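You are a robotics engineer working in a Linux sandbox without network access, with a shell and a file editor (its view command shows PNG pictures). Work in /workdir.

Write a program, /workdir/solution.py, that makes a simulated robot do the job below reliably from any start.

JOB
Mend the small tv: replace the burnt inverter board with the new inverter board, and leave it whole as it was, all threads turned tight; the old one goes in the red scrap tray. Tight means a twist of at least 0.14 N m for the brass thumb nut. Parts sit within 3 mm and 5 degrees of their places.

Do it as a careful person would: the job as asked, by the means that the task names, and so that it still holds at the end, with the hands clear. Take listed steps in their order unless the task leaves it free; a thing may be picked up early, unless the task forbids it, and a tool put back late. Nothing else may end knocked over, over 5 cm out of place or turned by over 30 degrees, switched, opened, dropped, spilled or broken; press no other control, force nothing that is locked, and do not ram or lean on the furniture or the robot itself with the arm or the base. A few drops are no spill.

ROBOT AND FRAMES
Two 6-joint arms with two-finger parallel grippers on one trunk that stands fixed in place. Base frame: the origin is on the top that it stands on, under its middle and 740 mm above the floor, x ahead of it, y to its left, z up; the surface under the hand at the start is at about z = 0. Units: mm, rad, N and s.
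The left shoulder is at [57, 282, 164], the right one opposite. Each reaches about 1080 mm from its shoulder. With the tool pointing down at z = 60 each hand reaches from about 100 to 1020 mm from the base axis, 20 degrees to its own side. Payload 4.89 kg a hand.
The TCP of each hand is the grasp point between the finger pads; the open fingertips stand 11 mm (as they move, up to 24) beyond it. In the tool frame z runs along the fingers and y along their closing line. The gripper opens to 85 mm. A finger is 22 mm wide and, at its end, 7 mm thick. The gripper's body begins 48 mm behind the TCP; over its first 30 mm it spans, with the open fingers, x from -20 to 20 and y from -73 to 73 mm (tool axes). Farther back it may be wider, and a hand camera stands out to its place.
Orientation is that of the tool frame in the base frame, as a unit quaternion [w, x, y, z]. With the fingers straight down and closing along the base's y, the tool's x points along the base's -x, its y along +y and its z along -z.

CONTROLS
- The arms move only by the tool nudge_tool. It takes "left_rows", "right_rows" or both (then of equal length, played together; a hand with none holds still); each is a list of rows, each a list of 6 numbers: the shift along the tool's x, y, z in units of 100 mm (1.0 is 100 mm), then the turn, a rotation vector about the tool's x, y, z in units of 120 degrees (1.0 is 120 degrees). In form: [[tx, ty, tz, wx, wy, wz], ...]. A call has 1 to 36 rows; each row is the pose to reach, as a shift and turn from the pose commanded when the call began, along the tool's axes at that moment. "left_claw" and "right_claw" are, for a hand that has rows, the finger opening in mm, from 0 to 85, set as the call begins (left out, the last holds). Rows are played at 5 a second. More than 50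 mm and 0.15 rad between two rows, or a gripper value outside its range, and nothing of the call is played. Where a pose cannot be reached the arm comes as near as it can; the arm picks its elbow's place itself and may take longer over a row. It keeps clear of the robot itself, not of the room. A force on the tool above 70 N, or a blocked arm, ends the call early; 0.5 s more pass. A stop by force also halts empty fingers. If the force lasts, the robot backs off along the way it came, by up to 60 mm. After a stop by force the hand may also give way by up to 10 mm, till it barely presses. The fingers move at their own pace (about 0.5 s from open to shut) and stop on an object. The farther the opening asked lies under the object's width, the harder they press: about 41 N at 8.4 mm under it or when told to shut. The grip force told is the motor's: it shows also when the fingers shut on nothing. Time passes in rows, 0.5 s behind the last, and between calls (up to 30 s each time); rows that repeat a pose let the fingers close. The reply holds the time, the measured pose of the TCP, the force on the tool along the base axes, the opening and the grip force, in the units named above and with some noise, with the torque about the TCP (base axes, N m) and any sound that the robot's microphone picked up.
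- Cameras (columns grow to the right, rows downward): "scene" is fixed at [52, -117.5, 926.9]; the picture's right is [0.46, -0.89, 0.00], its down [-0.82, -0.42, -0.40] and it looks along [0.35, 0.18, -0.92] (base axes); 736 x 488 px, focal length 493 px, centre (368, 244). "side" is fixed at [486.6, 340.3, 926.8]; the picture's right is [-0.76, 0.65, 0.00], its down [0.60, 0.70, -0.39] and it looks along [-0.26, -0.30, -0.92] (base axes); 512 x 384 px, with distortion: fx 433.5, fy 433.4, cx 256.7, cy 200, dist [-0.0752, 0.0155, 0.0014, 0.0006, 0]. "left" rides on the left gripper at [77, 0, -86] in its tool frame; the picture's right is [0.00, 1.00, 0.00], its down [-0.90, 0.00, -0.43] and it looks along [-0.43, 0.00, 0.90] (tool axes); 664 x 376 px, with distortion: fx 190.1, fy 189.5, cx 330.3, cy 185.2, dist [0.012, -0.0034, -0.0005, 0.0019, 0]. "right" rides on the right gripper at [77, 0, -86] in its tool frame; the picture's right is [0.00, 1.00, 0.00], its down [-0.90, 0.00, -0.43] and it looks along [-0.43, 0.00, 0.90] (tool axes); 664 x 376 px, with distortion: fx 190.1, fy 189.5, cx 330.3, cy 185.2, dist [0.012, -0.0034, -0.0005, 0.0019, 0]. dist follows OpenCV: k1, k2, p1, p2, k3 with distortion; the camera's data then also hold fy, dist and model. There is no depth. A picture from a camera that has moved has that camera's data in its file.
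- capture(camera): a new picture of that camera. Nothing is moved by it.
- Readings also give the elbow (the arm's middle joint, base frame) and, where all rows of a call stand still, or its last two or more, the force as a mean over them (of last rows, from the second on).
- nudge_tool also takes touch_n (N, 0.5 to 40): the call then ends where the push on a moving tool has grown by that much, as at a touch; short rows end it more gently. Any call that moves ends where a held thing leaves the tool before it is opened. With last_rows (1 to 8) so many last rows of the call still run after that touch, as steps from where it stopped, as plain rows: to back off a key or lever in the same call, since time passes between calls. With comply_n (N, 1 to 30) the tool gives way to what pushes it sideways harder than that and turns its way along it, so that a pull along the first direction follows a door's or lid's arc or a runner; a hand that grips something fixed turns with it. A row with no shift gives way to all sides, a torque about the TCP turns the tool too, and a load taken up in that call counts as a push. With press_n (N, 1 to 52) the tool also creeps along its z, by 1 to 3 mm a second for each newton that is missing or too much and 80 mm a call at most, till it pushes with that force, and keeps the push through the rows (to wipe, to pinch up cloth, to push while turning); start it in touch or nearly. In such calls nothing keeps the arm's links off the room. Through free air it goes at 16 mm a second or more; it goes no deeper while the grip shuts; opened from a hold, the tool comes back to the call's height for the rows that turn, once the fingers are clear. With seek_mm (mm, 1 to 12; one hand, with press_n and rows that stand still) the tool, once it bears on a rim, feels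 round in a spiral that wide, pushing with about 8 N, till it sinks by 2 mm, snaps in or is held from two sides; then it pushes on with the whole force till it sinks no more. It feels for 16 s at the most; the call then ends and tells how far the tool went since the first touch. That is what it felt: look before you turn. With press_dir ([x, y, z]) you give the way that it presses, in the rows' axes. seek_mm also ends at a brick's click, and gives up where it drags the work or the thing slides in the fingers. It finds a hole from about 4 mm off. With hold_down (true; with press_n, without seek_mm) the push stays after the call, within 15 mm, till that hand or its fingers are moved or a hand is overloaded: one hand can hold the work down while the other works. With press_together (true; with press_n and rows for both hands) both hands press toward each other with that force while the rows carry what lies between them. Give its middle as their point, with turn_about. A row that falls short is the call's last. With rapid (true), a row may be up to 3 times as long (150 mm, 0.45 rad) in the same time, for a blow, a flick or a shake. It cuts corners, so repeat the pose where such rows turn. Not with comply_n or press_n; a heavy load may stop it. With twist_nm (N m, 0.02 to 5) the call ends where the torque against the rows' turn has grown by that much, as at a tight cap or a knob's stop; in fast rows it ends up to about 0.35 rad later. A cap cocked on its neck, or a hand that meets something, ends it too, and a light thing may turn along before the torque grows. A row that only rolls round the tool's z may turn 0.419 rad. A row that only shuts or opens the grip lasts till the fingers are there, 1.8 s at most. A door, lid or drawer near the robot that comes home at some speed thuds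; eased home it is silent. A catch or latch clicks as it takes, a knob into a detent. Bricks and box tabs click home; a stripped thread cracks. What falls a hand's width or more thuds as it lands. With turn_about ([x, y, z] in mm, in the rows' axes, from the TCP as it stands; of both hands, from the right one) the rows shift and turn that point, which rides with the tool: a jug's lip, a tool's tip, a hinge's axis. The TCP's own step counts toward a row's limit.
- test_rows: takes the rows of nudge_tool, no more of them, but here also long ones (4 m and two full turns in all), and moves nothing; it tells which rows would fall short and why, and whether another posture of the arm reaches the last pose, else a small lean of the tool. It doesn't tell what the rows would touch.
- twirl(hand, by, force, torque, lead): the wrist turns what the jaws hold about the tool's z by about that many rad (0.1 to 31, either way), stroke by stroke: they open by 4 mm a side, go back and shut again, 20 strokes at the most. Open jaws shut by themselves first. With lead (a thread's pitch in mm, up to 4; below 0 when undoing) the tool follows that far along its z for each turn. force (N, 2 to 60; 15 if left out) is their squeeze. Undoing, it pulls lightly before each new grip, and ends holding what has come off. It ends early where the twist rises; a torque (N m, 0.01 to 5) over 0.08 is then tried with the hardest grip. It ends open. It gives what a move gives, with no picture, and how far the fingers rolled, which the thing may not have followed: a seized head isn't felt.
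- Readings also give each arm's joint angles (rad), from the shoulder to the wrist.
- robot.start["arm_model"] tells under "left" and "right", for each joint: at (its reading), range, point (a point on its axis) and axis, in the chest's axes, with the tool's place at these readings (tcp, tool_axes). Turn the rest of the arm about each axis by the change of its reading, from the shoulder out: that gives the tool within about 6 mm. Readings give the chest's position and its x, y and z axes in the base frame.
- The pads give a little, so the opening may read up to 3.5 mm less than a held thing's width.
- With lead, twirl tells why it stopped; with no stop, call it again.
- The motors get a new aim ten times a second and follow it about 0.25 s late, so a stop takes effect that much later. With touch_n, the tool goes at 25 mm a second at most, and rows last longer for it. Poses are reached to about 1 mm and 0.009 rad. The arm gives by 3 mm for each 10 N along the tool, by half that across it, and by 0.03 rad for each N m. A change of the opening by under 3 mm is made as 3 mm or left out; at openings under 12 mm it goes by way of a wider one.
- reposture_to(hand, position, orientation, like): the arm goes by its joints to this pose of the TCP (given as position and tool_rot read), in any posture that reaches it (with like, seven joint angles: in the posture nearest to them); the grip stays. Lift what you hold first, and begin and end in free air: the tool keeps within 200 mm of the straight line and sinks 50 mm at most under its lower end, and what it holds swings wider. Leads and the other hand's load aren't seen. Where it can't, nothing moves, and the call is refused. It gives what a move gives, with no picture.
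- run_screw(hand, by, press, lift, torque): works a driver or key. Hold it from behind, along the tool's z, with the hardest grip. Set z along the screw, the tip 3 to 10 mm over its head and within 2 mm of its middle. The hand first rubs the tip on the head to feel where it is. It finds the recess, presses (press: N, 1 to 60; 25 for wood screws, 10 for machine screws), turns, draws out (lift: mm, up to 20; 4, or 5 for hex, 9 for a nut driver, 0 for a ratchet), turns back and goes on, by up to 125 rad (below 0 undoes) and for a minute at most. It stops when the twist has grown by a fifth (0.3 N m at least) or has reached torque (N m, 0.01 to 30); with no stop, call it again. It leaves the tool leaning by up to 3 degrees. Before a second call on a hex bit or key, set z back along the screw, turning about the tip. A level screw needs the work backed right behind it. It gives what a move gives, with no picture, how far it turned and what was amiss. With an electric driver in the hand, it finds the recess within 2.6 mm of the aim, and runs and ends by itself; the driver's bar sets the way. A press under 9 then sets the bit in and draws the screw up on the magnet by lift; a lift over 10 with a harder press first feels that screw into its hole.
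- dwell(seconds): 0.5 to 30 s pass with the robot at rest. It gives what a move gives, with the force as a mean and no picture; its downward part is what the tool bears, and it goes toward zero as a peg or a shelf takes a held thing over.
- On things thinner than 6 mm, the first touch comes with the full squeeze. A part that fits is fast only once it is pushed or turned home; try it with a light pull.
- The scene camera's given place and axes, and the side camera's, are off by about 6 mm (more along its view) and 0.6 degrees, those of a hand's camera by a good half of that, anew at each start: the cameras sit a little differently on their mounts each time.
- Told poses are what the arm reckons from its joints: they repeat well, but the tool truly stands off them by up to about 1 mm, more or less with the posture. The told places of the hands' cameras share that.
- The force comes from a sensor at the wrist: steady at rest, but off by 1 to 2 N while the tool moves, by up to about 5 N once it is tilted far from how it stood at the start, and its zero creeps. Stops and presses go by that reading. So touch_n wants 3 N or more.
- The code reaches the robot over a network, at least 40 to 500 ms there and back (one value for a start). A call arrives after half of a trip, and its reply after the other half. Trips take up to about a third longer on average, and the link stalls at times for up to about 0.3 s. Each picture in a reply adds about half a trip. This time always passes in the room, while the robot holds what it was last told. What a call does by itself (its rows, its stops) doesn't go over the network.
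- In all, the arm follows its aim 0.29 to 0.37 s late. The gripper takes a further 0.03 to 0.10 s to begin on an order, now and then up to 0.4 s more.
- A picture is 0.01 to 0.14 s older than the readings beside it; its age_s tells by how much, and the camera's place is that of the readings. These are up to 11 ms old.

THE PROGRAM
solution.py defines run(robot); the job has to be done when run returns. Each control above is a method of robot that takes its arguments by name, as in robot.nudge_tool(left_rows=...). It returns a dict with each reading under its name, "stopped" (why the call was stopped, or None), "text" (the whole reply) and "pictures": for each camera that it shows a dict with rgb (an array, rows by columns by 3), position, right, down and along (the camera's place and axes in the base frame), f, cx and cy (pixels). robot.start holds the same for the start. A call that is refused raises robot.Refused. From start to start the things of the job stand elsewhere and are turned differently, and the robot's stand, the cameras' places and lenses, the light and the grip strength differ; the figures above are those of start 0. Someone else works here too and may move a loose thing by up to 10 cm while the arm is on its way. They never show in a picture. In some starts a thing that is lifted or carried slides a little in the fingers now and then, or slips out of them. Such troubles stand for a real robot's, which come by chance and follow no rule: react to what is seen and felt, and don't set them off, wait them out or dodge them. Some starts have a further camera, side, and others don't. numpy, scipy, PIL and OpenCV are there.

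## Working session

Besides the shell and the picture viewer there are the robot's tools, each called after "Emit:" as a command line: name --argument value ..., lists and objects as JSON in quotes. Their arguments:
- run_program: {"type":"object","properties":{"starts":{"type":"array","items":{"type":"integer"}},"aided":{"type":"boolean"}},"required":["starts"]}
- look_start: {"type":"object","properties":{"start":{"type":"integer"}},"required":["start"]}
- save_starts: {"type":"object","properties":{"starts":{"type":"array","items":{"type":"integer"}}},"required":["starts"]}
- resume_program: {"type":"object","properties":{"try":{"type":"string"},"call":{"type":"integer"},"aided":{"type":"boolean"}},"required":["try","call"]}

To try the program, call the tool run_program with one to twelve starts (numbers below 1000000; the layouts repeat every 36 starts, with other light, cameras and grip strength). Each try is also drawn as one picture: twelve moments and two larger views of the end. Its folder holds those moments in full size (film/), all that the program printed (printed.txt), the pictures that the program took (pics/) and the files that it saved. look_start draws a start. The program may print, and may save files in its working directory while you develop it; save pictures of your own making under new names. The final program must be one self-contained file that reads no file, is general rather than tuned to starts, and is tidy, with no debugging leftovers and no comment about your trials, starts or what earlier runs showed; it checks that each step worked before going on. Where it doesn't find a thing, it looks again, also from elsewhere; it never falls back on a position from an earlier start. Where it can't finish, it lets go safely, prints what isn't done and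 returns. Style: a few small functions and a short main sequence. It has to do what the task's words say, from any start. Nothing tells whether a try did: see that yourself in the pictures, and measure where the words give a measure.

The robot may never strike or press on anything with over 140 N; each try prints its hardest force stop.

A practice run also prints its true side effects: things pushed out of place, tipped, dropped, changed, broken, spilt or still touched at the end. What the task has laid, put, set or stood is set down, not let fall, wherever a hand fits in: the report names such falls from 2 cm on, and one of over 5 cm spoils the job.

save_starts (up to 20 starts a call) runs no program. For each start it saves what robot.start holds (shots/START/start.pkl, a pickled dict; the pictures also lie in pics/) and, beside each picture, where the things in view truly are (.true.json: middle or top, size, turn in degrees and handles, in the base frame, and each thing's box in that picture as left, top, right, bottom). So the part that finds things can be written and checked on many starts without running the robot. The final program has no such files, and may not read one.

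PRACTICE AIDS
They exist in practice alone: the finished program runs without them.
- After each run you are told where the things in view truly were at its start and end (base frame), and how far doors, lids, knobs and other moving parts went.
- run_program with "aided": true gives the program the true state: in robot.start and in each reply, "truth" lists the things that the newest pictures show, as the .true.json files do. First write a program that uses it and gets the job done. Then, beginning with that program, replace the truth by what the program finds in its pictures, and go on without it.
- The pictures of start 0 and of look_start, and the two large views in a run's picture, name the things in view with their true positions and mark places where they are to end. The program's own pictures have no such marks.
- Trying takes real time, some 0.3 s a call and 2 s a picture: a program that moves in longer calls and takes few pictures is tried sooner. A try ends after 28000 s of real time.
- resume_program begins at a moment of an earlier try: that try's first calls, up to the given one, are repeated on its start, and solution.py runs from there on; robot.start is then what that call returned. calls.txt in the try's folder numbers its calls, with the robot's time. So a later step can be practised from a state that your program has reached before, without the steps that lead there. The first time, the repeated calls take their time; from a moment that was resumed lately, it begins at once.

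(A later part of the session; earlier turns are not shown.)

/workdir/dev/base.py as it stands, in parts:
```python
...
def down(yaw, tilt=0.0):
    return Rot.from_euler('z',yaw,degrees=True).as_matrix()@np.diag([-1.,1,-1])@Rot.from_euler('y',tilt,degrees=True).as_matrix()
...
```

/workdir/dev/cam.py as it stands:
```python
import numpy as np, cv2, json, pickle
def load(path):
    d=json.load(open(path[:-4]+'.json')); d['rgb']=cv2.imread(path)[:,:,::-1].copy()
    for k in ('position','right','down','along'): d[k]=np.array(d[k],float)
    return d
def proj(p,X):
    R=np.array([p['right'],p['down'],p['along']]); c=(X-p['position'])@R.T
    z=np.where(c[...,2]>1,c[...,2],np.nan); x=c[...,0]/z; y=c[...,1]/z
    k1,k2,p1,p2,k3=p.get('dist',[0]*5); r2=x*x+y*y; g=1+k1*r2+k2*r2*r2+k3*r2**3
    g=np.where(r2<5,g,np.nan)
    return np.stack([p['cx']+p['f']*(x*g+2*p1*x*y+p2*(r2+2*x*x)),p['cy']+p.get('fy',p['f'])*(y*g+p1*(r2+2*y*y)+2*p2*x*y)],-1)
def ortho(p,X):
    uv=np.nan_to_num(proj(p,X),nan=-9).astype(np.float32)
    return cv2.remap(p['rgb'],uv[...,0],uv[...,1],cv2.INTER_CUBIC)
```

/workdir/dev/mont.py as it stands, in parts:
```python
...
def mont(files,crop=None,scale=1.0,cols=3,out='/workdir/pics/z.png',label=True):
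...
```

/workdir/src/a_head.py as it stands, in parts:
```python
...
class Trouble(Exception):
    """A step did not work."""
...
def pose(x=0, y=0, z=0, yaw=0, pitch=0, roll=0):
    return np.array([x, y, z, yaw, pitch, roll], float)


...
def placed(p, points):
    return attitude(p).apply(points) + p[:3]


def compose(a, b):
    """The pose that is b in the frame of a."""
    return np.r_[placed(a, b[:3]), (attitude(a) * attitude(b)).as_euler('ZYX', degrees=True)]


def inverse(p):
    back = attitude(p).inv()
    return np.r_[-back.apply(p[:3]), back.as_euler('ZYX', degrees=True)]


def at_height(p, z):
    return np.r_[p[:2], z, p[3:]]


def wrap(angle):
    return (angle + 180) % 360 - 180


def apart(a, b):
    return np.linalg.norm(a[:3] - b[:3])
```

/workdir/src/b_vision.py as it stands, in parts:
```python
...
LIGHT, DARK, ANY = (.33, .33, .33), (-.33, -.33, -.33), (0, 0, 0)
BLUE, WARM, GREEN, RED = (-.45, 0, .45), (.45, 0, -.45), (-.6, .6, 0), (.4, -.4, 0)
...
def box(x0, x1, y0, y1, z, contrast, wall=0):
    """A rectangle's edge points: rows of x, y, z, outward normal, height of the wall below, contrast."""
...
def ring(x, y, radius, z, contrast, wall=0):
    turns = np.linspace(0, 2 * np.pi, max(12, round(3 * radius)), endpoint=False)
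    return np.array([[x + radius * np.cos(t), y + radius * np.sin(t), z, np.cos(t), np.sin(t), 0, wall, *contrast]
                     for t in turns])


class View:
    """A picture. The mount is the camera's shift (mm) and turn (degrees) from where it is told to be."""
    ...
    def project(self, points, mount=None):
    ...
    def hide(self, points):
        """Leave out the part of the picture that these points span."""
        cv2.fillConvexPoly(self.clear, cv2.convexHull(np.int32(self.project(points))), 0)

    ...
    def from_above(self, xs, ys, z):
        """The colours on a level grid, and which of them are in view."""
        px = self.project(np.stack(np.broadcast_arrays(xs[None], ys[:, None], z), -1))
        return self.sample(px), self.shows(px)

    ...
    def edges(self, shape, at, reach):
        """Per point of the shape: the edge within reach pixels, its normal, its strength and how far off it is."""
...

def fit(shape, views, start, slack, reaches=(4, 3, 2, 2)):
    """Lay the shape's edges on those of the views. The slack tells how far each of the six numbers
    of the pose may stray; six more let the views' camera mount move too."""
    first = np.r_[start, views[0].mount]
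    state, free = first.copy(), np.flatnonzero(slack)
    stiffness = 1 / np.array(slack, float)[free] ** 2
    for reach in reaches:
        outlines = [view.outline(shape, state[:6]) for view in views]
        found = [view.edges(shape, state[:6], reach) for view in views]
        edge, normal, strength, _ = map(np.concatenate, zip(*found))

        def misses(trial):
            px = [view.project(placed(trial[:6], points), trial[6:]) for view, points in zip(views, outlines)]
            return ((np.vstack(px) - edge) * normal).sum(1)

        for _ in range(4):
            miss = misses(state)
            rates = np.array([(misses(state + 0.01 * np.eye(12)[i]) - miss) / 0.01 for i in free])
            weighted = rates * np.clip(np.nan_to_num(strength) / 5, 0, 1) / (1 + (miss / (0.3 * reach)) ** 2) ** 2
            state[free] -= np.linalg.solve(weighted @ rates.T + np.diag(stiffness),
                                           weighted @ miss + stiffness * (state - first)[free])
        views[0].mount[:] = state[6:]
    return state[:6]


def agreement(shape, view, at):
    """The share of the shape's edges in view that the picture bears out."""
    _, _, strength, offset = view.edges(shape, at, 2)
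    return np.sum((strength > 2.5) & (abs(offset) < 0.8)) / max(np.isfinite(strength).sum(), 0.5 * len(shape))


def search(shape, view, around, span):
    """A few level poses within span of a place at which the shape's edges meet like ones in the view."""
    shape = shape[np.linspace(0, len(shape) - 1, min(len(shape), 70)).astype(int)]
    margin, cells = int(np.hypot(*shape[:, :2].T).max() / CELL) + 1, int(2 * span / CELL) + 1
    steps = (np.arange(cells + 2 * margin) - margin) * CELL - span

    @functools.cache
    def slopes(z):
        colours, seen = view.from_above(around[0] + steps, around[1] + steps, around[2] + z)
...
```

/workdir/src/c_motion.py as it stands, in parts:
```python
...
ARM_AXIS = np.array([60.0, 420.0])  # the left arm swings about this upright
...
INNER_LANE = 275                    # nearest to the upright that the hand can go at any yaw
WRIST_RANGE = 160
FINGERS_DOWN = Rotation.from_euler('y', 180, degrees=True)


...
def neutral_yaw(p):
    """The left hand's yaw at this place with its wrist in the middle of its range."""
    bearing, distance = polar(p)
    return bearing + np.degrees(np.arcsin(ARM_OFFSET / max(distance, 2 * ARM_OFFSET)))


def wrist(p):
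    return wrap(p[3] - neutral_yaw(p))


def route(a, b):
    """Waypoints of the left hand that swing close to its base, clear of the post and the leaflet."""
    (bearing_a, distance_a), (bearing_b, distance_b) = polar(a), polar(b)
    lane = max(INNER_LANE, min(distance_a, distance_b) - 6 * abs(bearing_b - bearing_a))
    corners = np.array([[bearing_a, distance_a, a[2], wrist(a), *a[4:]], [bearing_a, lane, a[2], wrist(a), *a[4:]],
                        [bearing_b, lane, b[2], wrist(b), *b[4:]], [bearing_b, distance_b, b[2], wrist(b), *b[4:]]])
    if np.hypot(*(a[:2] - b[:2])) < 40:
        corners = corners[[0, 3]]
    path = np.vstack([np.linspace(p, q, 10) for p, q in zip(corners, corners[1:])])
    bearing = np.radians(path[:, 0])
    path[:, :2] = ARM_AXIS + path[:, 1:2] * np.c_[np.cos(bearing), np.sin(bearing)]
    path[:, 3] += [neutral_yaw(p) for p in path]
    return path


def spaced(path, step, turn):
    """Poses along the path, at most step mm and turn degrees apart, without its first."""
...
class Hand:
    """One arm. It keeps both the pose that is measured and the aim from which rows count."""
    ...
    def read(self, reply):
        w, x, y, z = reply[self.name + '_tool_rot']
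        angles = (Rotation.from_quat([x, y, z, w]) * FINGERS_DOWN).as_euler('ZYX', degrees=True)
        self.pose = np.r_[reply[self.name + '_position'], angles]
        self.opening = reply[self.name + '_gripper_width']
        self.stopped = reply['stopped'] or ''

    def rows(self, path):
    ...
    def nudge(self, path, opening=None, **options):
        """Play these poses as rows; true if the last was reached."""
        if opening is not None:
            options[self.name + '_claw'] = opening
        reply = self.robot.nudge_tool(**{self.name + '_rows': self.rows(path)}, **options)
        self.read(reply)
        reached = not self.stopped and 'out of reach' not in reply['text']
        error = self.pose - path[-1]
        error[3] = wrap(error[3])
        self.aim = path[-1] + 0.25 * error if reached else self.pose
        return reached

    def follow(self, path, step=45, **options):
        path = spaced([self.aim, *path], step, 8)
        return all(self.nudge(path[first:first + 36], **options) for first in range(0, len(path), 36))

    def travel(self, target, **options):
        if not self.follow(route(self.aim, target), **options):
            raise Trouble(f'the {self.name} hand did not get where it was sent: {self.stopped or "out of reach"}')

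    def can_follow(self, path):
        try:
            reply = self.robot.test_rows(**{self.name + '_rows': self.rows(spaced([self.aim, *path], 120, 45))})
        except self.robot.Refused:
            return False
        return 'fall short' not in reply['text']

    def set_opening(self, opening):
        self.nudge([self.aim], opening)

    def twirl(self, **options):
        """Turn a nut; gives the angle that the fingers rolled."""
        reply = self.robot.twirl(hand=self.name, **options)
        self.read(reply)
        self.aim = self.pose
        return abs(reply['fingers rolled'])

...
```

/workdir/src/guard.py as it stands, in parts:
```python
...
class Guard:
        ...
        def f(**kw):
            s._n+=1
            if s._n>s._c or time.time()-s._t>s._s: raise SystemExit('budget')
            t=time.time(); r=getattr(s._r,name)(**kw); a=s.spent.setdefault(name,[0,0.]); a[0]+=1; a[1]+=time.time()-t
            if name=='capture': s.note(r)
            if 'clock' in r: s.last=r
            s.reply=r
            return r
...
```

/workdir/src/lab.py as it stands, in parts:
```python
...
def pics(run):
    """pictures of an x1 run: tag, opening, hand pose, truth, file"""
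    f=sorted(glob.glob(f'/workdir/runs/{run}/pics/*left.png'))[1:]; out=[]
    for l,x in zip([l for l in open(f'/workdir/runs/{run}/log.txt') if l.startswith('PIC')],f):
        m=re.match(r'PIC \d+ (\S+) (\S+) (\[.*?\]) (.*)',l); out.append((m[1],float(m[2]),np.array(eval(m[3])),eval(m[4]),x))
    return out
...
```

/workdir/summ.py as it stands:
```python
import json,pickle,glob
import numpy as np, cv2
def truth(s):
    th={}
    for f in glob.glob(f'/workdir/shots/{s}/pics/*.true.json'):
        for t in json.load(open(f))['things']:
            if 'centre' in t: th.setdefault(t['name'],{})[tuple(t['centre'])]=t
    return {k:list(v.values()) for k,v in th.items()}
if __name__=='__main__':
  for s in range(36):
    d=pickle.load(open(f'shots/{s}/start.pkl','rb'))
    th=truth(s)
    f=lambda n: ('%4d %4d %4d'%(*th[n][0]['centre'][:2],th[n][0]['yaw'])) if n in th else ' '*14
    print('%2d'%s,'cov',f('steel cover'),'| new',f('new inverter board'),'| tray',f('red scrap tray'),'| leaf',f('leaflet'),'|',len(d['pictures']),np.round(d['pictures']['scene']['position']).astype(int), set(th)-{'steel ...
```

View /workdir/pics/z.png

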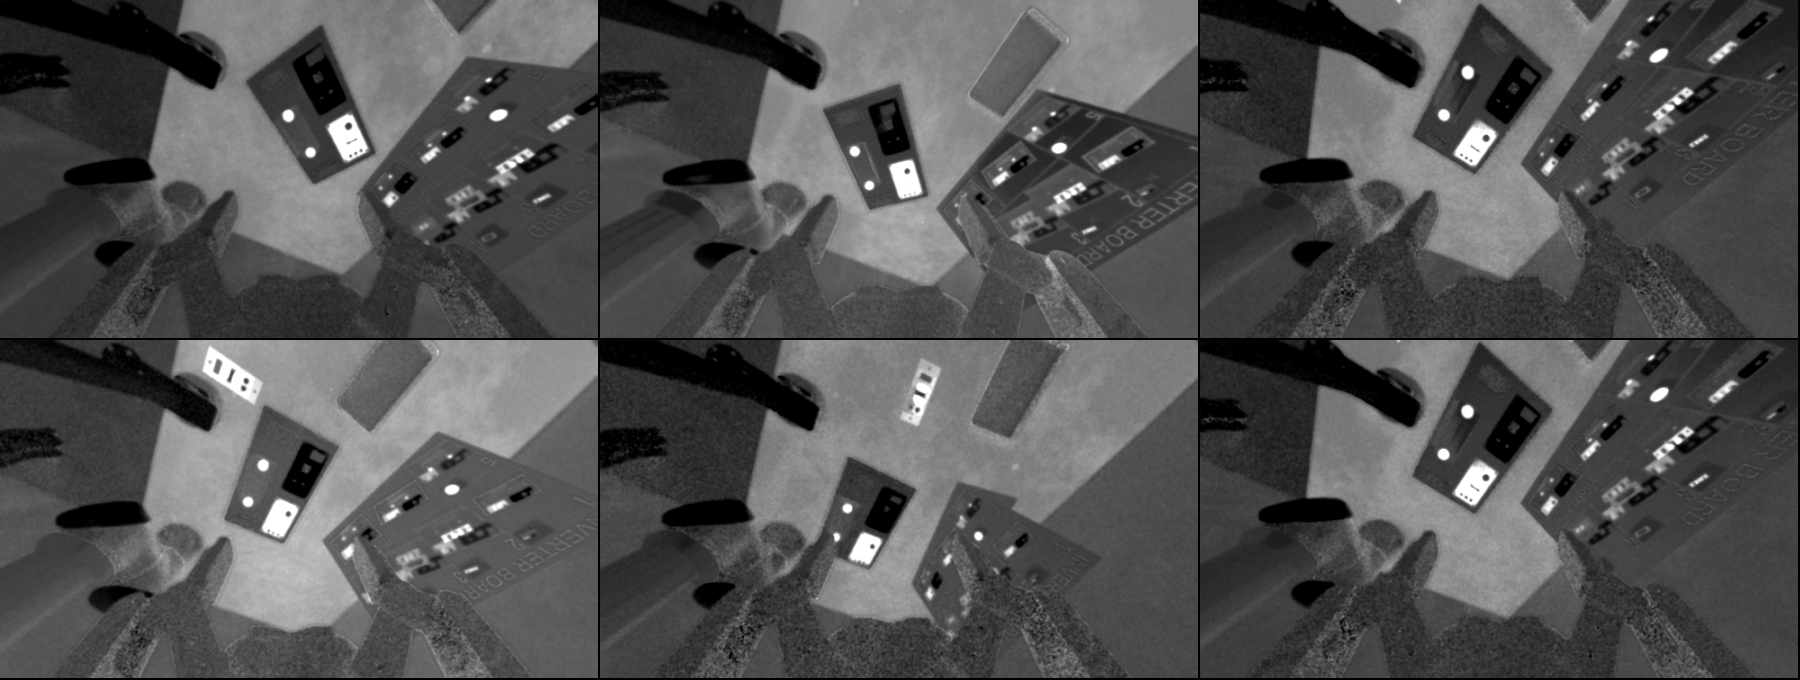

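```bash
cd /workdir/src; python3 - <<'E'
s=open('b_vision.py').read()
old=s[s.index('def fit('):s.index('def agreement(')]
new='''def fit(shape, views, starts, slack, reaches=(4, 3, 2, 2)):
    """Lay the shape's edges on those of the views, from a first guess of its pose in each. The slack tells
    how far each number of the pose may stray; six more numbers let the views' camera mount move too."""
    first = np.r_[starts[0], views[0].mount]
    state, free = first.copy(), np.flatnonzero(slack)
    stiffness = 1 / np.array(slack, float)[free] ** 2
    for reach in reaches:
        outlines = [view.outline(shape, start) for view, start in zip(views, starts)]
        found = [view.edges(shape, start, reach) for view, start in zip(views, starts)]
        edge, normal, strength, _ = map(np.concatenate, zip(*found))
        trust = np.clip(np.nan_to_num(strength) / 5, 0, 1) + 1e-9

        def misses(trial):
            px = [view.project(placed(trial[:6], points), trial[6:]) for view, points in zip(views, outlines)]
            return ((np.vstack(px) - edge) * normal).sum(1)

        for _ in range(4):
            miss = misses(state)
            rates = np.array([(misses(state + 0.01 * np.eye(12)[i]) - miss) / 0.01 for i in free])
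            scale = max(0.3 * reach, 1.5 * np.average(abs(miss), weights=trust))
            weighted = rates * trust / (1 + (miss / scale) ** 2) ** 2
            state[free] -= np.linalg.solve(weighted @ rates.T + np.diag(stiffness),
                                           weighted @ miss + stiffness * (state - first)[free])
        views[0].mount[:], starts = state[6:], [state[:6]] * len(views)
    return state[:6]


'''
s=s.replace(old,new)
s=s.replace('''def search(shape''','''def best_fit(shape, view, starts, slack):
    """The best fit from several starts, or None if the view bears none of them out."""
    fits = [fit(shape, [view], [start], slack) for start in starts]
    best = max(fits, key=lambda p: agreement(shape, view, p), default=None)
    return best if fits and agreement(shape, view, best) > 0.62 else None


def search(shape''')
open('b_vision.py','w').write(s)

s=open('c_motion.py').read()
old=s[s.index("        reached = not self.stopped"):s.index("    def follow(")]
new='''        reached = not self.stopped and 'out of reach' not in reply['text']
        if reached:
            error = self.pose - path[-1]
            self.aim = path[-1] + 0.25 * np.r_[error[:3], wrap(error[3:])]
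        elif "row's line" in self.stopped:
            self.aim = at_height(path[-1], self.pose[2])
        else:
            self.aim = self.pose
        return reached

'''
s=s.replace(old,new)
old=s[s.index("    def can_follow("):s.index("    def set_opening(")]
new='''    def feel(self, z, force=5, step=5):
        """Move straight up or down until something resists; true if nothing did."""
        return self.follow([at_height(self.aim, z)], step, touch_n=force)

    def can_reach(self, target):
        """Whether the hand can travel to above the target and come down to it."""
        if abs(wrist(target)) > WRIST_RANGE:
            return False
        path = [*spaced(route(self.aim, above(target)), 80, 35), *spaced([above(target), target], 14, 35)]
        try:
            return 'fall short' not in self.robot.test_rows(**{self.name + '_rows': self.rows(path)})['text']
        except self.robot.Refused:
            return False

'''
s=s.replace(old,new)
s=s.replace('''def route(a, b):''','''def above(p):
    return at_height(p, max(HOVER, p[2]))


def route(a, b):''')
s=s.replace("WRIST_RANGE = 160\n","WRIST_RANGE = 160\nHOVER = 110                         # at this height what the hand carries clears the TV\n")
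open('c_motion.py','w').write(s)
E
cat > d_things.py <<'E'
# ---------------------------------------------------------------- the things

@dataclass
class Grasp:
    hand: np.ndarray  # the hand's pose in the thing's frame
    width: float
    opening: float


@dataclass(eq=False)
class Thing:
    """A thing's frame has its origin at the height of its underside."""
    name: str
    outline: np.ndarray           # edges that show from afar
    details: np.ndarray           # edges that show from near
    extent: tuple                 # least and greatest x, least and greatest y, height
    symmetry: float = 360         # the turn after which it looks the same
    grasps: tuple = ()            # the first is the one to mount it with
    seat: np.ndarray = None       # its pose in the TV's frame when mounted
    mounted: bool = False
    pose: np.ndarray = None

    @property
    def shape(self):
        return np.vstack([self.outline, *self.details])

    def corners(self):
        x0, x1, y0, y1, height = self.extent
        return placed(self.pose, np.array(list(itertools.product((x0, x1), (y0, y1), (0, height))), float))

    def gap(self, points):
        """Level distance of the points from the thing."""
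        x0, x1, y0, y1, _ = self.extent
        local = placed(inverse(self.pose), points)[:, :2]
        return np.linalg.norm(local - np.clip(local, (x0, y0), (x1, y1)), axis=1)


def grasps(height, ways):
    """Upright grasps first, then leaning ones with the fingertips as low. A way is yaw, width, opening."""
    options = []
    for lean, (yaw, width, opening) in itertools.product((0, 20, 40, 55), ways):
        c, s = np.cos(np.radians(lean)), np.sin(np.radians(lean))
        hand = compose(pose(yaw=yaw), pose(16 * s, 0, height + 23 * (c - 1) + 11 * s, pitch=lean))
        options.append(Grasp(hand, width, opening))
    return tuple(options)


def television():
    """Its frame stands midway between the studs; it is known by its blue and its orange board."""
    boards = np.vstack([box(-139.8, -10.2, 62.7, 132.5, 35.1, BLUE), box(19.7, 139.6, 62.9, 132.9, 34.9, WARM)])
    return Thing('TV', boards, [], (-170, 170, -55, 155, 60))


def scrap_tray():
    return Thing('scrap tray', box(-95, 95, -60, 60, 23, RED, wall=8), [], (-95, 95, -60, 60, 25), 180)


def inverter(name, laminate, windings, mounted):
    """It is held by its transformer; its connector lies towards +x, as the label in the TV asks."""
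    outline = np.vstack([box(-61.7, 61.7, -24.65, 24.65, 1.2, laminate), box(26.6, 36, -12.2, 12.2, 8.5, RED),
                         box(-16.1, 16.1, -9.3, 9.3, 12.7, windings, wall=8)])
    details = [ring(x, 0, 3, 1.2, ANY) for x in (-STUD, STUD)] + [ring(-31, y, 3.3, 12.5, ANY) for y in (-8, 8)]
    ways = [(0, 26, 40), (180, 26, 40), (90, 32, 37), (-90, 32, 37)]
    return Thing(name, outline, details, PLATE, 360, grasps(27.5, ways), pose(z=37), mounted)


def insulating_frame():
    outline = np.vstack([box(-62, 62, -25, 25, 15, ANY, wall=15), box(-42, 42, -21, 21, 15, ANY)])
    details = [ring(x, 0, 3.2, 15, DARK) for x in (-STUD, STUD)]
    ways = [(0, 50, 68), (180, 50, 68)]
    return Thing('insulating frame', outline, details, PLATE, 180, grasps(24.5, ways), pose(z=38.6), True)


def steel_cover():
    details = [box(x - 1.2, x + 1.2, y - 6.45, y + 6.45, 1.2, DARK) for x in range(-30, 31, 6) for y in (-10, 10)]
    details += [ring(x, 0, 3.2, 1.2, ANY) for x in (-STUD, STUD)]
    ways = [(0, 50, 68), (180, 50, 68)]
    return Thing('steel cover', box(-62, 62, -25, 25, 1.2, ANY), details, PLATE, 180, grasps(24, ways),
                 pose(z=53.6), True)


def thumb_nut(x):
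    ways = [(yaw, 22, 35) for yaw in (0, 90, -90, 180)]
    return Thing('thumb nut', ring(0, 0, 11.3, 12.8, WARM, wall=12), [ring(0, 0, 2.5, 12.8, DARK)],
                 (-12, 12, -12, 12, 13), 1, grasps(27.2, ways), pose(x, 0, 54.8), True)


STUD = 52
PLATE = (-62, 62, -25, 25, 15)


E
cat > e_job.py <<'E'
# ---------------------------------------------------------------- the work

LOOKOUTS = (pose(330, 300, 400), pose(250, 0, 380, -60), pose(130, 120, 380, -170), pose(330, 300, 400, 140))
RIGHT_HAND_REST = pose(255, -158, 680, 30)
PITCH, THREAD = 0.8, 4.8  # of the studs, and how far a nut runs down on them


class Bench:
    """The left hand, the things, and what is known of where they are."""

    def __init__(self, robot):
        self.robot, self.hand = robot, Hand(robot, 'left')
        self.tv, self.tray = television(), scrap_tray()
        self.old = inverter('burnt board', DARK, ANY, mounted=True)
        self.new = inverter('new board', GREEN, WARM, mounted=False)
        self.frame, self.cover = insulating_frame(), steel_cover()
        self.nuts = [thumb_nut(-STUD), thumb_nut(STUD)]
        self.things = [self.tv, self.tray, self.old, self.new, self.frame, self.cover, *self.nuts]
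        self.held = self.grasp = None
        self.spots = np.zeros((0, 3))

    # ---- finding

    def look(self):
        """A view from the hand. What it holds is measured in it and then left out of it."""
        view, thing = self.hand.look(), self.held
        if thing:
            expected = compose(self.hand.pose, inverse(self.grasp.hand))
            starts = [compose(expected, pose(x, 0, z)) for x in (0, -3, 3, -7, 7) for z in (0, -5)]
            seen = best_fit(thing.shape, view, starts, (5, 5, 3, 3, 0 if thing in self.nuts else 3))
            thing.pose = expected if seen is None else seen
            self.grasp = Grasp(compose(inverse(thing.pose), self.hand.pose), self.grasp.width, self.grasp.opening)
            view.hide(thing.corners())
        return view

    def spot(self, thing, view, span):
        """Seek a thing within span of where it was; true if the view shows it."""
        around = pose(220, 50) if thing.pose is None else at_height(thing.pose, 0)
        starts = [compose(p, pose(x)) for p in search(thing.outline, view, around, span) for x in (0, -3, 3)]
        twins = [other.pose for other in self.nuts if thing in self.nuts and other is not thing]
        seen = best_fit(thing.shape, view, [p for p in starts if all(apart(p, q) > 20 for q in twins)], (20, 20, 8, 8))
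        if seen is None or abs(seen[2]) > 15:
            return False
        seen = fit(thing.shape, [view], [at_height(seen, 0)], (20, 20, 0, 8))
        seen[3] -= thing.symmetry * round((seen[3] - around[3]) / thing.symmetry)
        thing.pose = seen
        for part in self.things:
            if part.mounted and thing is self.tv:
                part.pose = compose(seen, part.seat)
        return True

    def find(self, thing):
        """Look for a thing from one place after another."""
        near = [] if thing.pose is None else [pose(*thing.pose[:2], z, neutral_yaw(thing.pose) + turn)
                                              for z, turn in ((150, 0), (200, 100), (200, -100))]
        for lookout, span in [*((p, 160) for p in near), *((p, 450) for p in LOOKOUTS)]:
            if self.hand.can_reach(lookout):
                self.hand.travel(lookout)
                if self.spot(thing, self.look(), span):
                    return
        if not self.spot(thing, View(self.robot.capture(camera='scene')['pictures']['scene'], np.zeros(6)), 450):
            raise Trouble(f'the {thing.name} is nowhere to be seen')

    def still_there(self, thing, view):
        """Measure a thing anew; false if it had to be sought elsewhere or has moved much."""
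        before = thing.pose
        if not self.spot(thing, view, 130):
            self.find(thing)
            return False
        return apart(before, thing.pose) < 12 and abs(wrap(before[3] - thing.pose[3])) < 8

    def prepare(self):
        """Move the right arm aside, find the things, measure the camera's mount and map the bare table."""
        right = Hand(self.robot, 'right')
        for hand, p in ((self.hand, at_height(self.hand.aim, 420)), (right, at_height(right.aim, 450)),
                        (self.hand, LOOKOUTS[0]), (right, RIGHT_HAND_REST)):
            if not hand.follow([p]):
                raise Trouble(f'the {hand.name} hand cannot get clear')
        views = []
        for lookout in LOOKOUTS:
            self.hand.travel(lookout)
            views.append(self.look())
        for thing in (self.tv, self.tray, self.new):
            if not any(self.spot(thing, view, 450) for view in views):
                self.find(thing)
        if not any(self.calibrate() for _ in range(3)):
            raise Trouble('the hand camera cannot be matched to the TV')
        self.spots = free_spots(views, self.things)

    def calibrate(self):
        """Find the mount with which views of the TV from all sides agree; true if they do."""
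        tv, views, starts = self.tv, [], []
        for z, turn in ((200, 135), (130, 135), (130, 45), (130, -45), (130, -135), (HOVER, wrist(tv.pose))):
            self.hand.travel(pose(*tv.pose[:2], z, neutral_yaw(tv.pose) + turn))
            view = self.look()
            seen = best_fit(tv.shape, view, search(tv.shape, view, tv.pose, 40), (20, 20, 15, 8))
            if seen is not None:
                views.append(view)
                starts.append(seen)
        if len(views) > 3:
            starts[0] = at_height(starts[0], 0)
            seen = fit(tv.shape, views, starts, (30, 30, 0, 10, 0, 0, 5, 5, 8, .5, .5, .5), (4, 4, 3, 2, 2))
            if min(agreement(tv.shape, view, seen) for view in views) > 0.62:
                return self.spot(tv, views[-1], 40)
        self.hand.mount[:] = 0
        self.find(tv)
        return False

    # ---- places: each gives the poses at which a thing may be set down there

    def on_table(self, thing):
        others = [other for other in self.things if other is not thing and not other.mounted]
        length, room = (0, 42) if thing in self.nuts else (35, 55)
        spots = self.spots[np.argsort(np.linalg.norm(self.spots[:, :2] - thing.pose[:2], axis=1))]
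        options = []
        for turn in (0, 90, -90):
            yaws = np.array([neutral_yaw(p) for p in spots]) + turn
            half = length * np.c_[np.cos(np.radians(yaws)), np.sin(np.radians(yaws)), 0 * yaws]
            gaps = np.min([other.gap(spots + side * half) for other in others for side in (-1, 0, 1)], axis=0)
            options += [(i, pose(*spots[i], yaws[i])) for i in np.flatnonzero(gaps > room)[:40:13]]
        return [p for _, p in sorted(options, key=lambda option: option[0])]

    def in_tray(self, thing):
        shifts = itertools.product((0, 18, -18), (0, 22, -22), (0, 180))
        return [compose(self.tray.pose, pose(x, y, 4, yaw)) for x, y, yaw in shifts]

    def on_studs(self, thing):
        return [compose(self.tv.pose, thing.seat + pose(z=THREAD if thing in self.nuts else 0))]

    # ---- handling

    def target(self, thing, grasp, place):
        """The first pose of the place at which the hand can set the thing down in this grasp."""
        return next((p for p in place(thing) if self.hand.can_reach(compose(p, grasp.hand))), None)

    def choose_grasp(self, thing, place):
        """A grasp that serves for the place or, failing that, for shifting the thing to a better spot."""
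        for aim, options in ((place, thing.grasps[:1] if place == self.on_studs else thing.grasps),
                             (self.on_table, thing.grasps)):
            for grasp in options:
                if self.hand.can_reach(compose(thing.pose, grasp.hand)) and self.target(thing, grasp, aim) is not None:
                    return grasp, aim
        raise Trouble(f'the {thing.name} is out of reach')

    def come_down_on(self, thing, grasp):
        """Lower the open fingers around a thing, after a fresh look at it."""
        self.hand.travel(above(compose(thing.pose, grasp.hand)), opening=grasp.opening)
        if not self.still_there(self.tv if thing.mounted else thing, self.look()):
            raise Trouble(f'the {thing.name} was not where it had been')
        goal = compose(thing.pose, grasp.hand)
        self.hand.travel(above(goal))
        self.hand.feel(goal[2])
        if self.hand.pose[2] > goal[2] + 3:
            raise Trouble(f'the fingers met something above the {thing.name}')

    def pick(self, thing, grasp):
        self.come_down_on(thing, grasp)
        if thing.mounted and thing in self.nuts:
            self.unscrew()
        self.hand.set_opening(grasp.width - 10)
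        if abs(self.hand.opening - grasp.width) > 4:
            raise Trouble(f'the fingers missed the {thing.name}')
        if not self.hand.feel(HOVER, force=12) and self.hand.opening > grasp.width - 4:
            raise Trouble(f'the {thing.name} does not come free')
        self.held, self.grasp, thing.mounted = thing, grasp, False

    def hover(self, thing, place):
        """Carry the held thing to above its place, and measure both; gives the hand's pose for setting it down."""
        support = {self.on_studs: self.tv, self.in_tray: self.tray}.get(place)
        target = self.target(thing, self.grasp, place)
        if target is None:
            raise Trouble(f'no place for the {thing.name} is in reach')
        self.hand.travel(above(compose(target, self.grasp.hand)), step=35)
        view = self.look()
        if support:
            target = compose(inverse(support.pose), target)
            if not self.still_there(support, view):
                raise Trouble(f'the {support.name} was not where it had been')
            target = compose(support.pose, target)
        return compose(target, self.grasp.hand)

    def put(self, thing, place):
        """Lower the held thing until it rests at the height of its place, and let go."""
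        goal = self.hover(thing, place)
        self.hand.travel(above(goal))
        self.hand.feel(goal[2] - 4, step=4)
        if place == self.on_studs and self.hand.pose[2] > goal[2] + 2:
            self.hand.nudge([self.hand.aim] * 3, press_n=6, seek_mm=3)
            self.hand.feel(goal[2] - 4, step=4)
        if not -3.5 < self.hand.pose[2] - goal[2] < (2 if place == self.on_studs else 4):
            if place == self.on_table:
                self.spots = self.spots[np.linalg.norm(self.spots[:, :2] - goal[:2], axis=1) > 70]
            raise Trouble(f'the {thing.name} did not come to rest at its place')
        thing.pose = compose(self.hand.pose, inverse(self.grasp.hand))
        self.hand.set_opening(self.grasp.opening)
        self.held, thing.mounted = None, place == self.on_studs
        self.hand.follow([above(self.hand.aim)], step=20)

    def recover(self):
        """After trouble: note if the load is gone, and rise."""
        if self.held:
            self.hand.set_opening(self.grasp.width - 10)
            if self.hand.opening < self.grasp.width - 4:
                self.held.pose = pose(*compose(self.hand.pose, inverse(self.grasp.hand))[:4])
                self.held = None
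        if not self.held:
            self.hand.set_opening(min(self.hand.opening + 12, 85))
        self.hand.follow([above(self.hand.aim)], step=20)

    def bring(self, thing, place):
        """Move a thing to a place, trying again after any trouble."""
        aim = place
        for _ in range(10):
            try:
                if not self.held:
                    grasp, aim = self.choose_grasp(thing, place)
                    self.pick(thing, grasp)
                self.put(thing, aim)
                if aim == place:
                    return
            except Trouble as trouble:
                last = trouble
                self.recover()
        raise last

    # ---- nuts

    def unscrew(self):
        for _ in range(6):
            self.hand.twirl(by=-20, lead=-PITCH, force=35)
            if 'come off' in self.hand.stopped:
                return
        raise Trouble('a thumb nut does not come off')

    def tighten(self, nut):
        """Run a nut down from the top of its thread until the twist is well above what counts as tight."""
        grasp = nut.grasps[0]
        self.come_down_on(nut, Grasp(grasp.hand + pose(z=THREAD), grasp.width, grasp.opening))
        rolled = 0
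        for torque in (0.25, 0.25, 0.25, 0.25, 0.21, 0.18):
            self.hand.feel(nut.seat[2] + grasp.hand[2] + max(THREAD - PITCH * rolled / (2 * np.pi), 0))
            rolled += self.hand.twirl(by=16, lead=PITCH, force=25, torque=torque)
            if 'twist' in self.hand.stopped:
                break
        else:
            raise Trouble('a thumb nut does not get tight')
        self.hand.follow([above(self.hand.aim)], step=20)


def free_spots(views, things):
    """Points of bare table with nothing tall near the hand's way to them from the inner lane."""
    xs, ys = np.arange(-200., 800, 10), np.arange(-600., 800, 10)
    points = np.stack(np.broadcast_arrays(xs[None], ys[:, None], 0), -1)
    known = np.min([thing.gap(points.reshape(-1, 3)) for thing in things], axis=0).reshape(len(ys), -1) < 40
    distance = np.linalg.norm(points[..., :2] - ARM_AXIS, axis=-1)
    bare = known | (distance < 240)
    for view in views:
        colours, seen = view.from_above(xs, ys, 0)
        tint = cv2.blur(np.diff(np.log(np.maximum(colours, 0) + 10), axis=-1), (3, 3))
        table = np.median(tint[seen & ~known & (np.hypot(*np.moveaxis(points[..., :2] - (200, 100), -1, 0)) < 280)], 0)
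        bare |= seen & (abs(tint - table) < 0.05).all(-1)
    bare = cv2.morphologyEx(np.uint8(bare), cv2.MORPH_CLOSE, np.ones((3, 3)))
    room = 10 * cv2.distanceTransform(bare, cv2.DIST_L2, 5)
    bearings, distances = np.radians(np.arange(-110, 30, 1.5)), np.arange(INNER_LANE + 15, 830, 15.)
    spots = ARM_AXIS + distances[None, :, None] * np.c_[np.cos(bearings), np.sin(bearings)][:, None]
    cells = np.float32((spots - (xs[0], ys[0])) / 10)
    way = np.minimum.accumulate(cv2.remap(room, cells, None, cv2.INTER_LINEAR), axis=1)
    return np.c_[spots[way > 105], np.zeros((way > 105).sum())]


def steps(bench):
    yield 'finding the things', bench.prepare
    for part in (*bench.nuts, bench.cover, bench.frame):
        yield f'taking off the {part.name}', functools.partial(bench.bring, part, bench.on_table)
    yield 'putting the burnt board in the tray', functools.partial(bench.bring, bench.old, bench.in_tray)
    for part in (bench.new, bench.frame, bench.cover):
        yield f'mounting the {part.name}', functools.partial(bench.bring, part, bench.on_studs)
    for nut in bench.nuts:
        yield 'starting a thumb nut', functools.partial(bench.bring, nut, bench.on_studs)
        yield 'tightening a thumb nut', functools.partial(bench.tighten, nut)


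def run(robot):
    bench = Bench(robot)
    todo = list(steps(bench))
    try:
        while todo:
            todo[0][1]()
            todo.pop(0)
        print('The TV is mended.')
    except (Trouble, robot.Refused) as trouble:
        print(f'Stopped: {trouble}. Not done: {"; ".join(name for name, _ in todo)}.')
    bench.hand.follow([at_height(bench.hand.aim, 250)])
E
cat > t5.py <<'E'
exec(open('lab.py').read()); exec(open('e_job.py').read())
M=pickle.load(open('m2.pkl','rb'))
class R:
    start=pickle.load(open('/workdir/shots/0/start.pkl','rb'))
ims=[]
for s in M:
    b=Bench(R); P=pics(f'016_start{s}'); views=[View(load(p[4]),b.hand.mount,85) for p in P[:4]]; t=time.time()
    for th in (b.tv,b.tray,b.new): print(s,th.name,[b.spot(th,v,450) for v in views],th.pose)
    b.hand.mount[:]=M[s][1]; b.spots=free_spots(views,b.things); print(time.time()-t)
    xs,ys=np.arange(-200.,800,2),np.arange(-600.,800,2)
    im=np.uint8(np.clip(views[1].from_above(xs,ys,0)[0],0,255))[:,:,::-1].copy(); f=lambda p: (int((p[0]+200)/2),int((p[1]+600)/2))
    for p in b.spots: cv2.circle(im,f(p),1,(255,0,0),-1)
    for th in (*b.nuts,b.cover,b.frame,b.new):
        o=b.on_table(th); print(th.name,len(o),o[:1])
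        if o: th.pose=o[0]; th.mounted=False; cv2.polylines(im,[np.int32([f(p) for p in th.corners()[[0,2,6,4]]])],True,(0,0,255),2)
    ims.append(im[::-1])
mont(ims,cols=4,scale=.9)
E
python3 t5.py
```

```text
20 TV [True, True, True, True] [271.43 -25.18   0.   -29.07   0.     0.  ]
20 scrap tray [True, False, False, True] [416.13 411.76   0.    82.61   0.     0.  ]
20 new board [True, False, True, True] [190.09 427.55   0.    52.24   0.     0.  ]
6.971104860305786
thumb nut 12 [array([192.7 , -93.12,   0.  , -61.64,   0.  ,   0.  ])]
thumb nut 12 [array([ 247.2 , -123.67,    0.  ,  -58.24,    0.  ,    0.  ])]
steel cover 12 [array([ 271.62, -194.59,    0.  ,   30.27,    0.  ,    0.  ])]
insulating frame 12 [array([353.22, 178.29,   0.  , -19.98,   0.  ,   0.  ])]
new board 12 [array([319.53, 549.4 ,   0.  ,  52.47,   0.  ,   0.  ])]
21 TV [True, True, True, True] [ 229.64 -153.61    0.    -43.76    0.      0.  ]
21 scrap tray [True, True, True, True] [424.39 223.8    0.   -88.79   0.     0.  ]
21 new board [True, False, True, True] [146.59 289.14   0.     6.4    0.     0.  ]
6.628981351852417
thumb nut 12 [array([ 198.56, -261.05,    0.  ,  -67.97,    0.  ,    0.  ])]
thumb nut 12 [array([ 249.04, -310.95,    0.  ,  -65.82,    0.  ,    0.  ])]
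steel cover 12 [array([369.93,   8.7 ,   0.  , -38.72,   0.  ,   0.  ])]
insulating frame 12 [array([152.34,  97.98,   0.  ,  38.28,   0.  ,   0.  ])]
new board 12 [array([240.53, 193.04,   0.  , -25.53,   0.  ,   0.  ])]
4 TV [True, True, True, True] [147.23   3.33   0.   -95.6    0.     0.  ]
4 scrap tray [True, False, True, True] [281.39 358.82   0.    82.3    0.     0.  ]
4 new board [False, False, True, True] [-37.35 160.15   0.    72.81   0.     0.  ]
6.98678994178772
thumb nut 12 [array([ 57.47, 130.01,   0.  , -64.53,   0.  ,   0.  ])]
thumb nut 12 [array([257.78, 207.91,   0.  , -21.03,   0.  ,   0.  ])]
steel cover 12 [array([408.39, 453.55,   0.  , 116.78,   0.  ,   0.  ])]
insulating frame 7 [array([497.97, 462.17,   0.  , 112.28,   0.  ,   0.  ])]
new board 1 [array([-39.19, 147.49,   0.  , -84.03,   0.  ,   0.  ])]
24 TV [True, True, True, True] [195.83 -79.1    0.   -86.69   0.     0.  ]
24 scrap tray [True, True, True, True] [336.96 251.9    0.    83.73   0.     0.  ]
24 new board [False, True, True, True] [ 53.18  97.07   0.   179.17   0.     0.  ]
7.055982351303101
thumb nut 12 [array([159.3 , 131.62,   0.  , -46.39,   0.  ,   0.  ])]
thumb nut 12 [array([ 245.28, -296.43,    0.  ,  -65.62,    0.  ,    0.  ])]
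steel cover 12 [array([ 354.07, -307.84,    0.  ,   31.31,    0.  ,    0.  ])]
insulating frame 12 [array([472.38, 317.18,   0.  ,  93.39,   0.  ,   0.  ])]
new board 8 [array([ 57.47, 130.01,   0.  , -64.53,   0.  ,   0.  ])]
```

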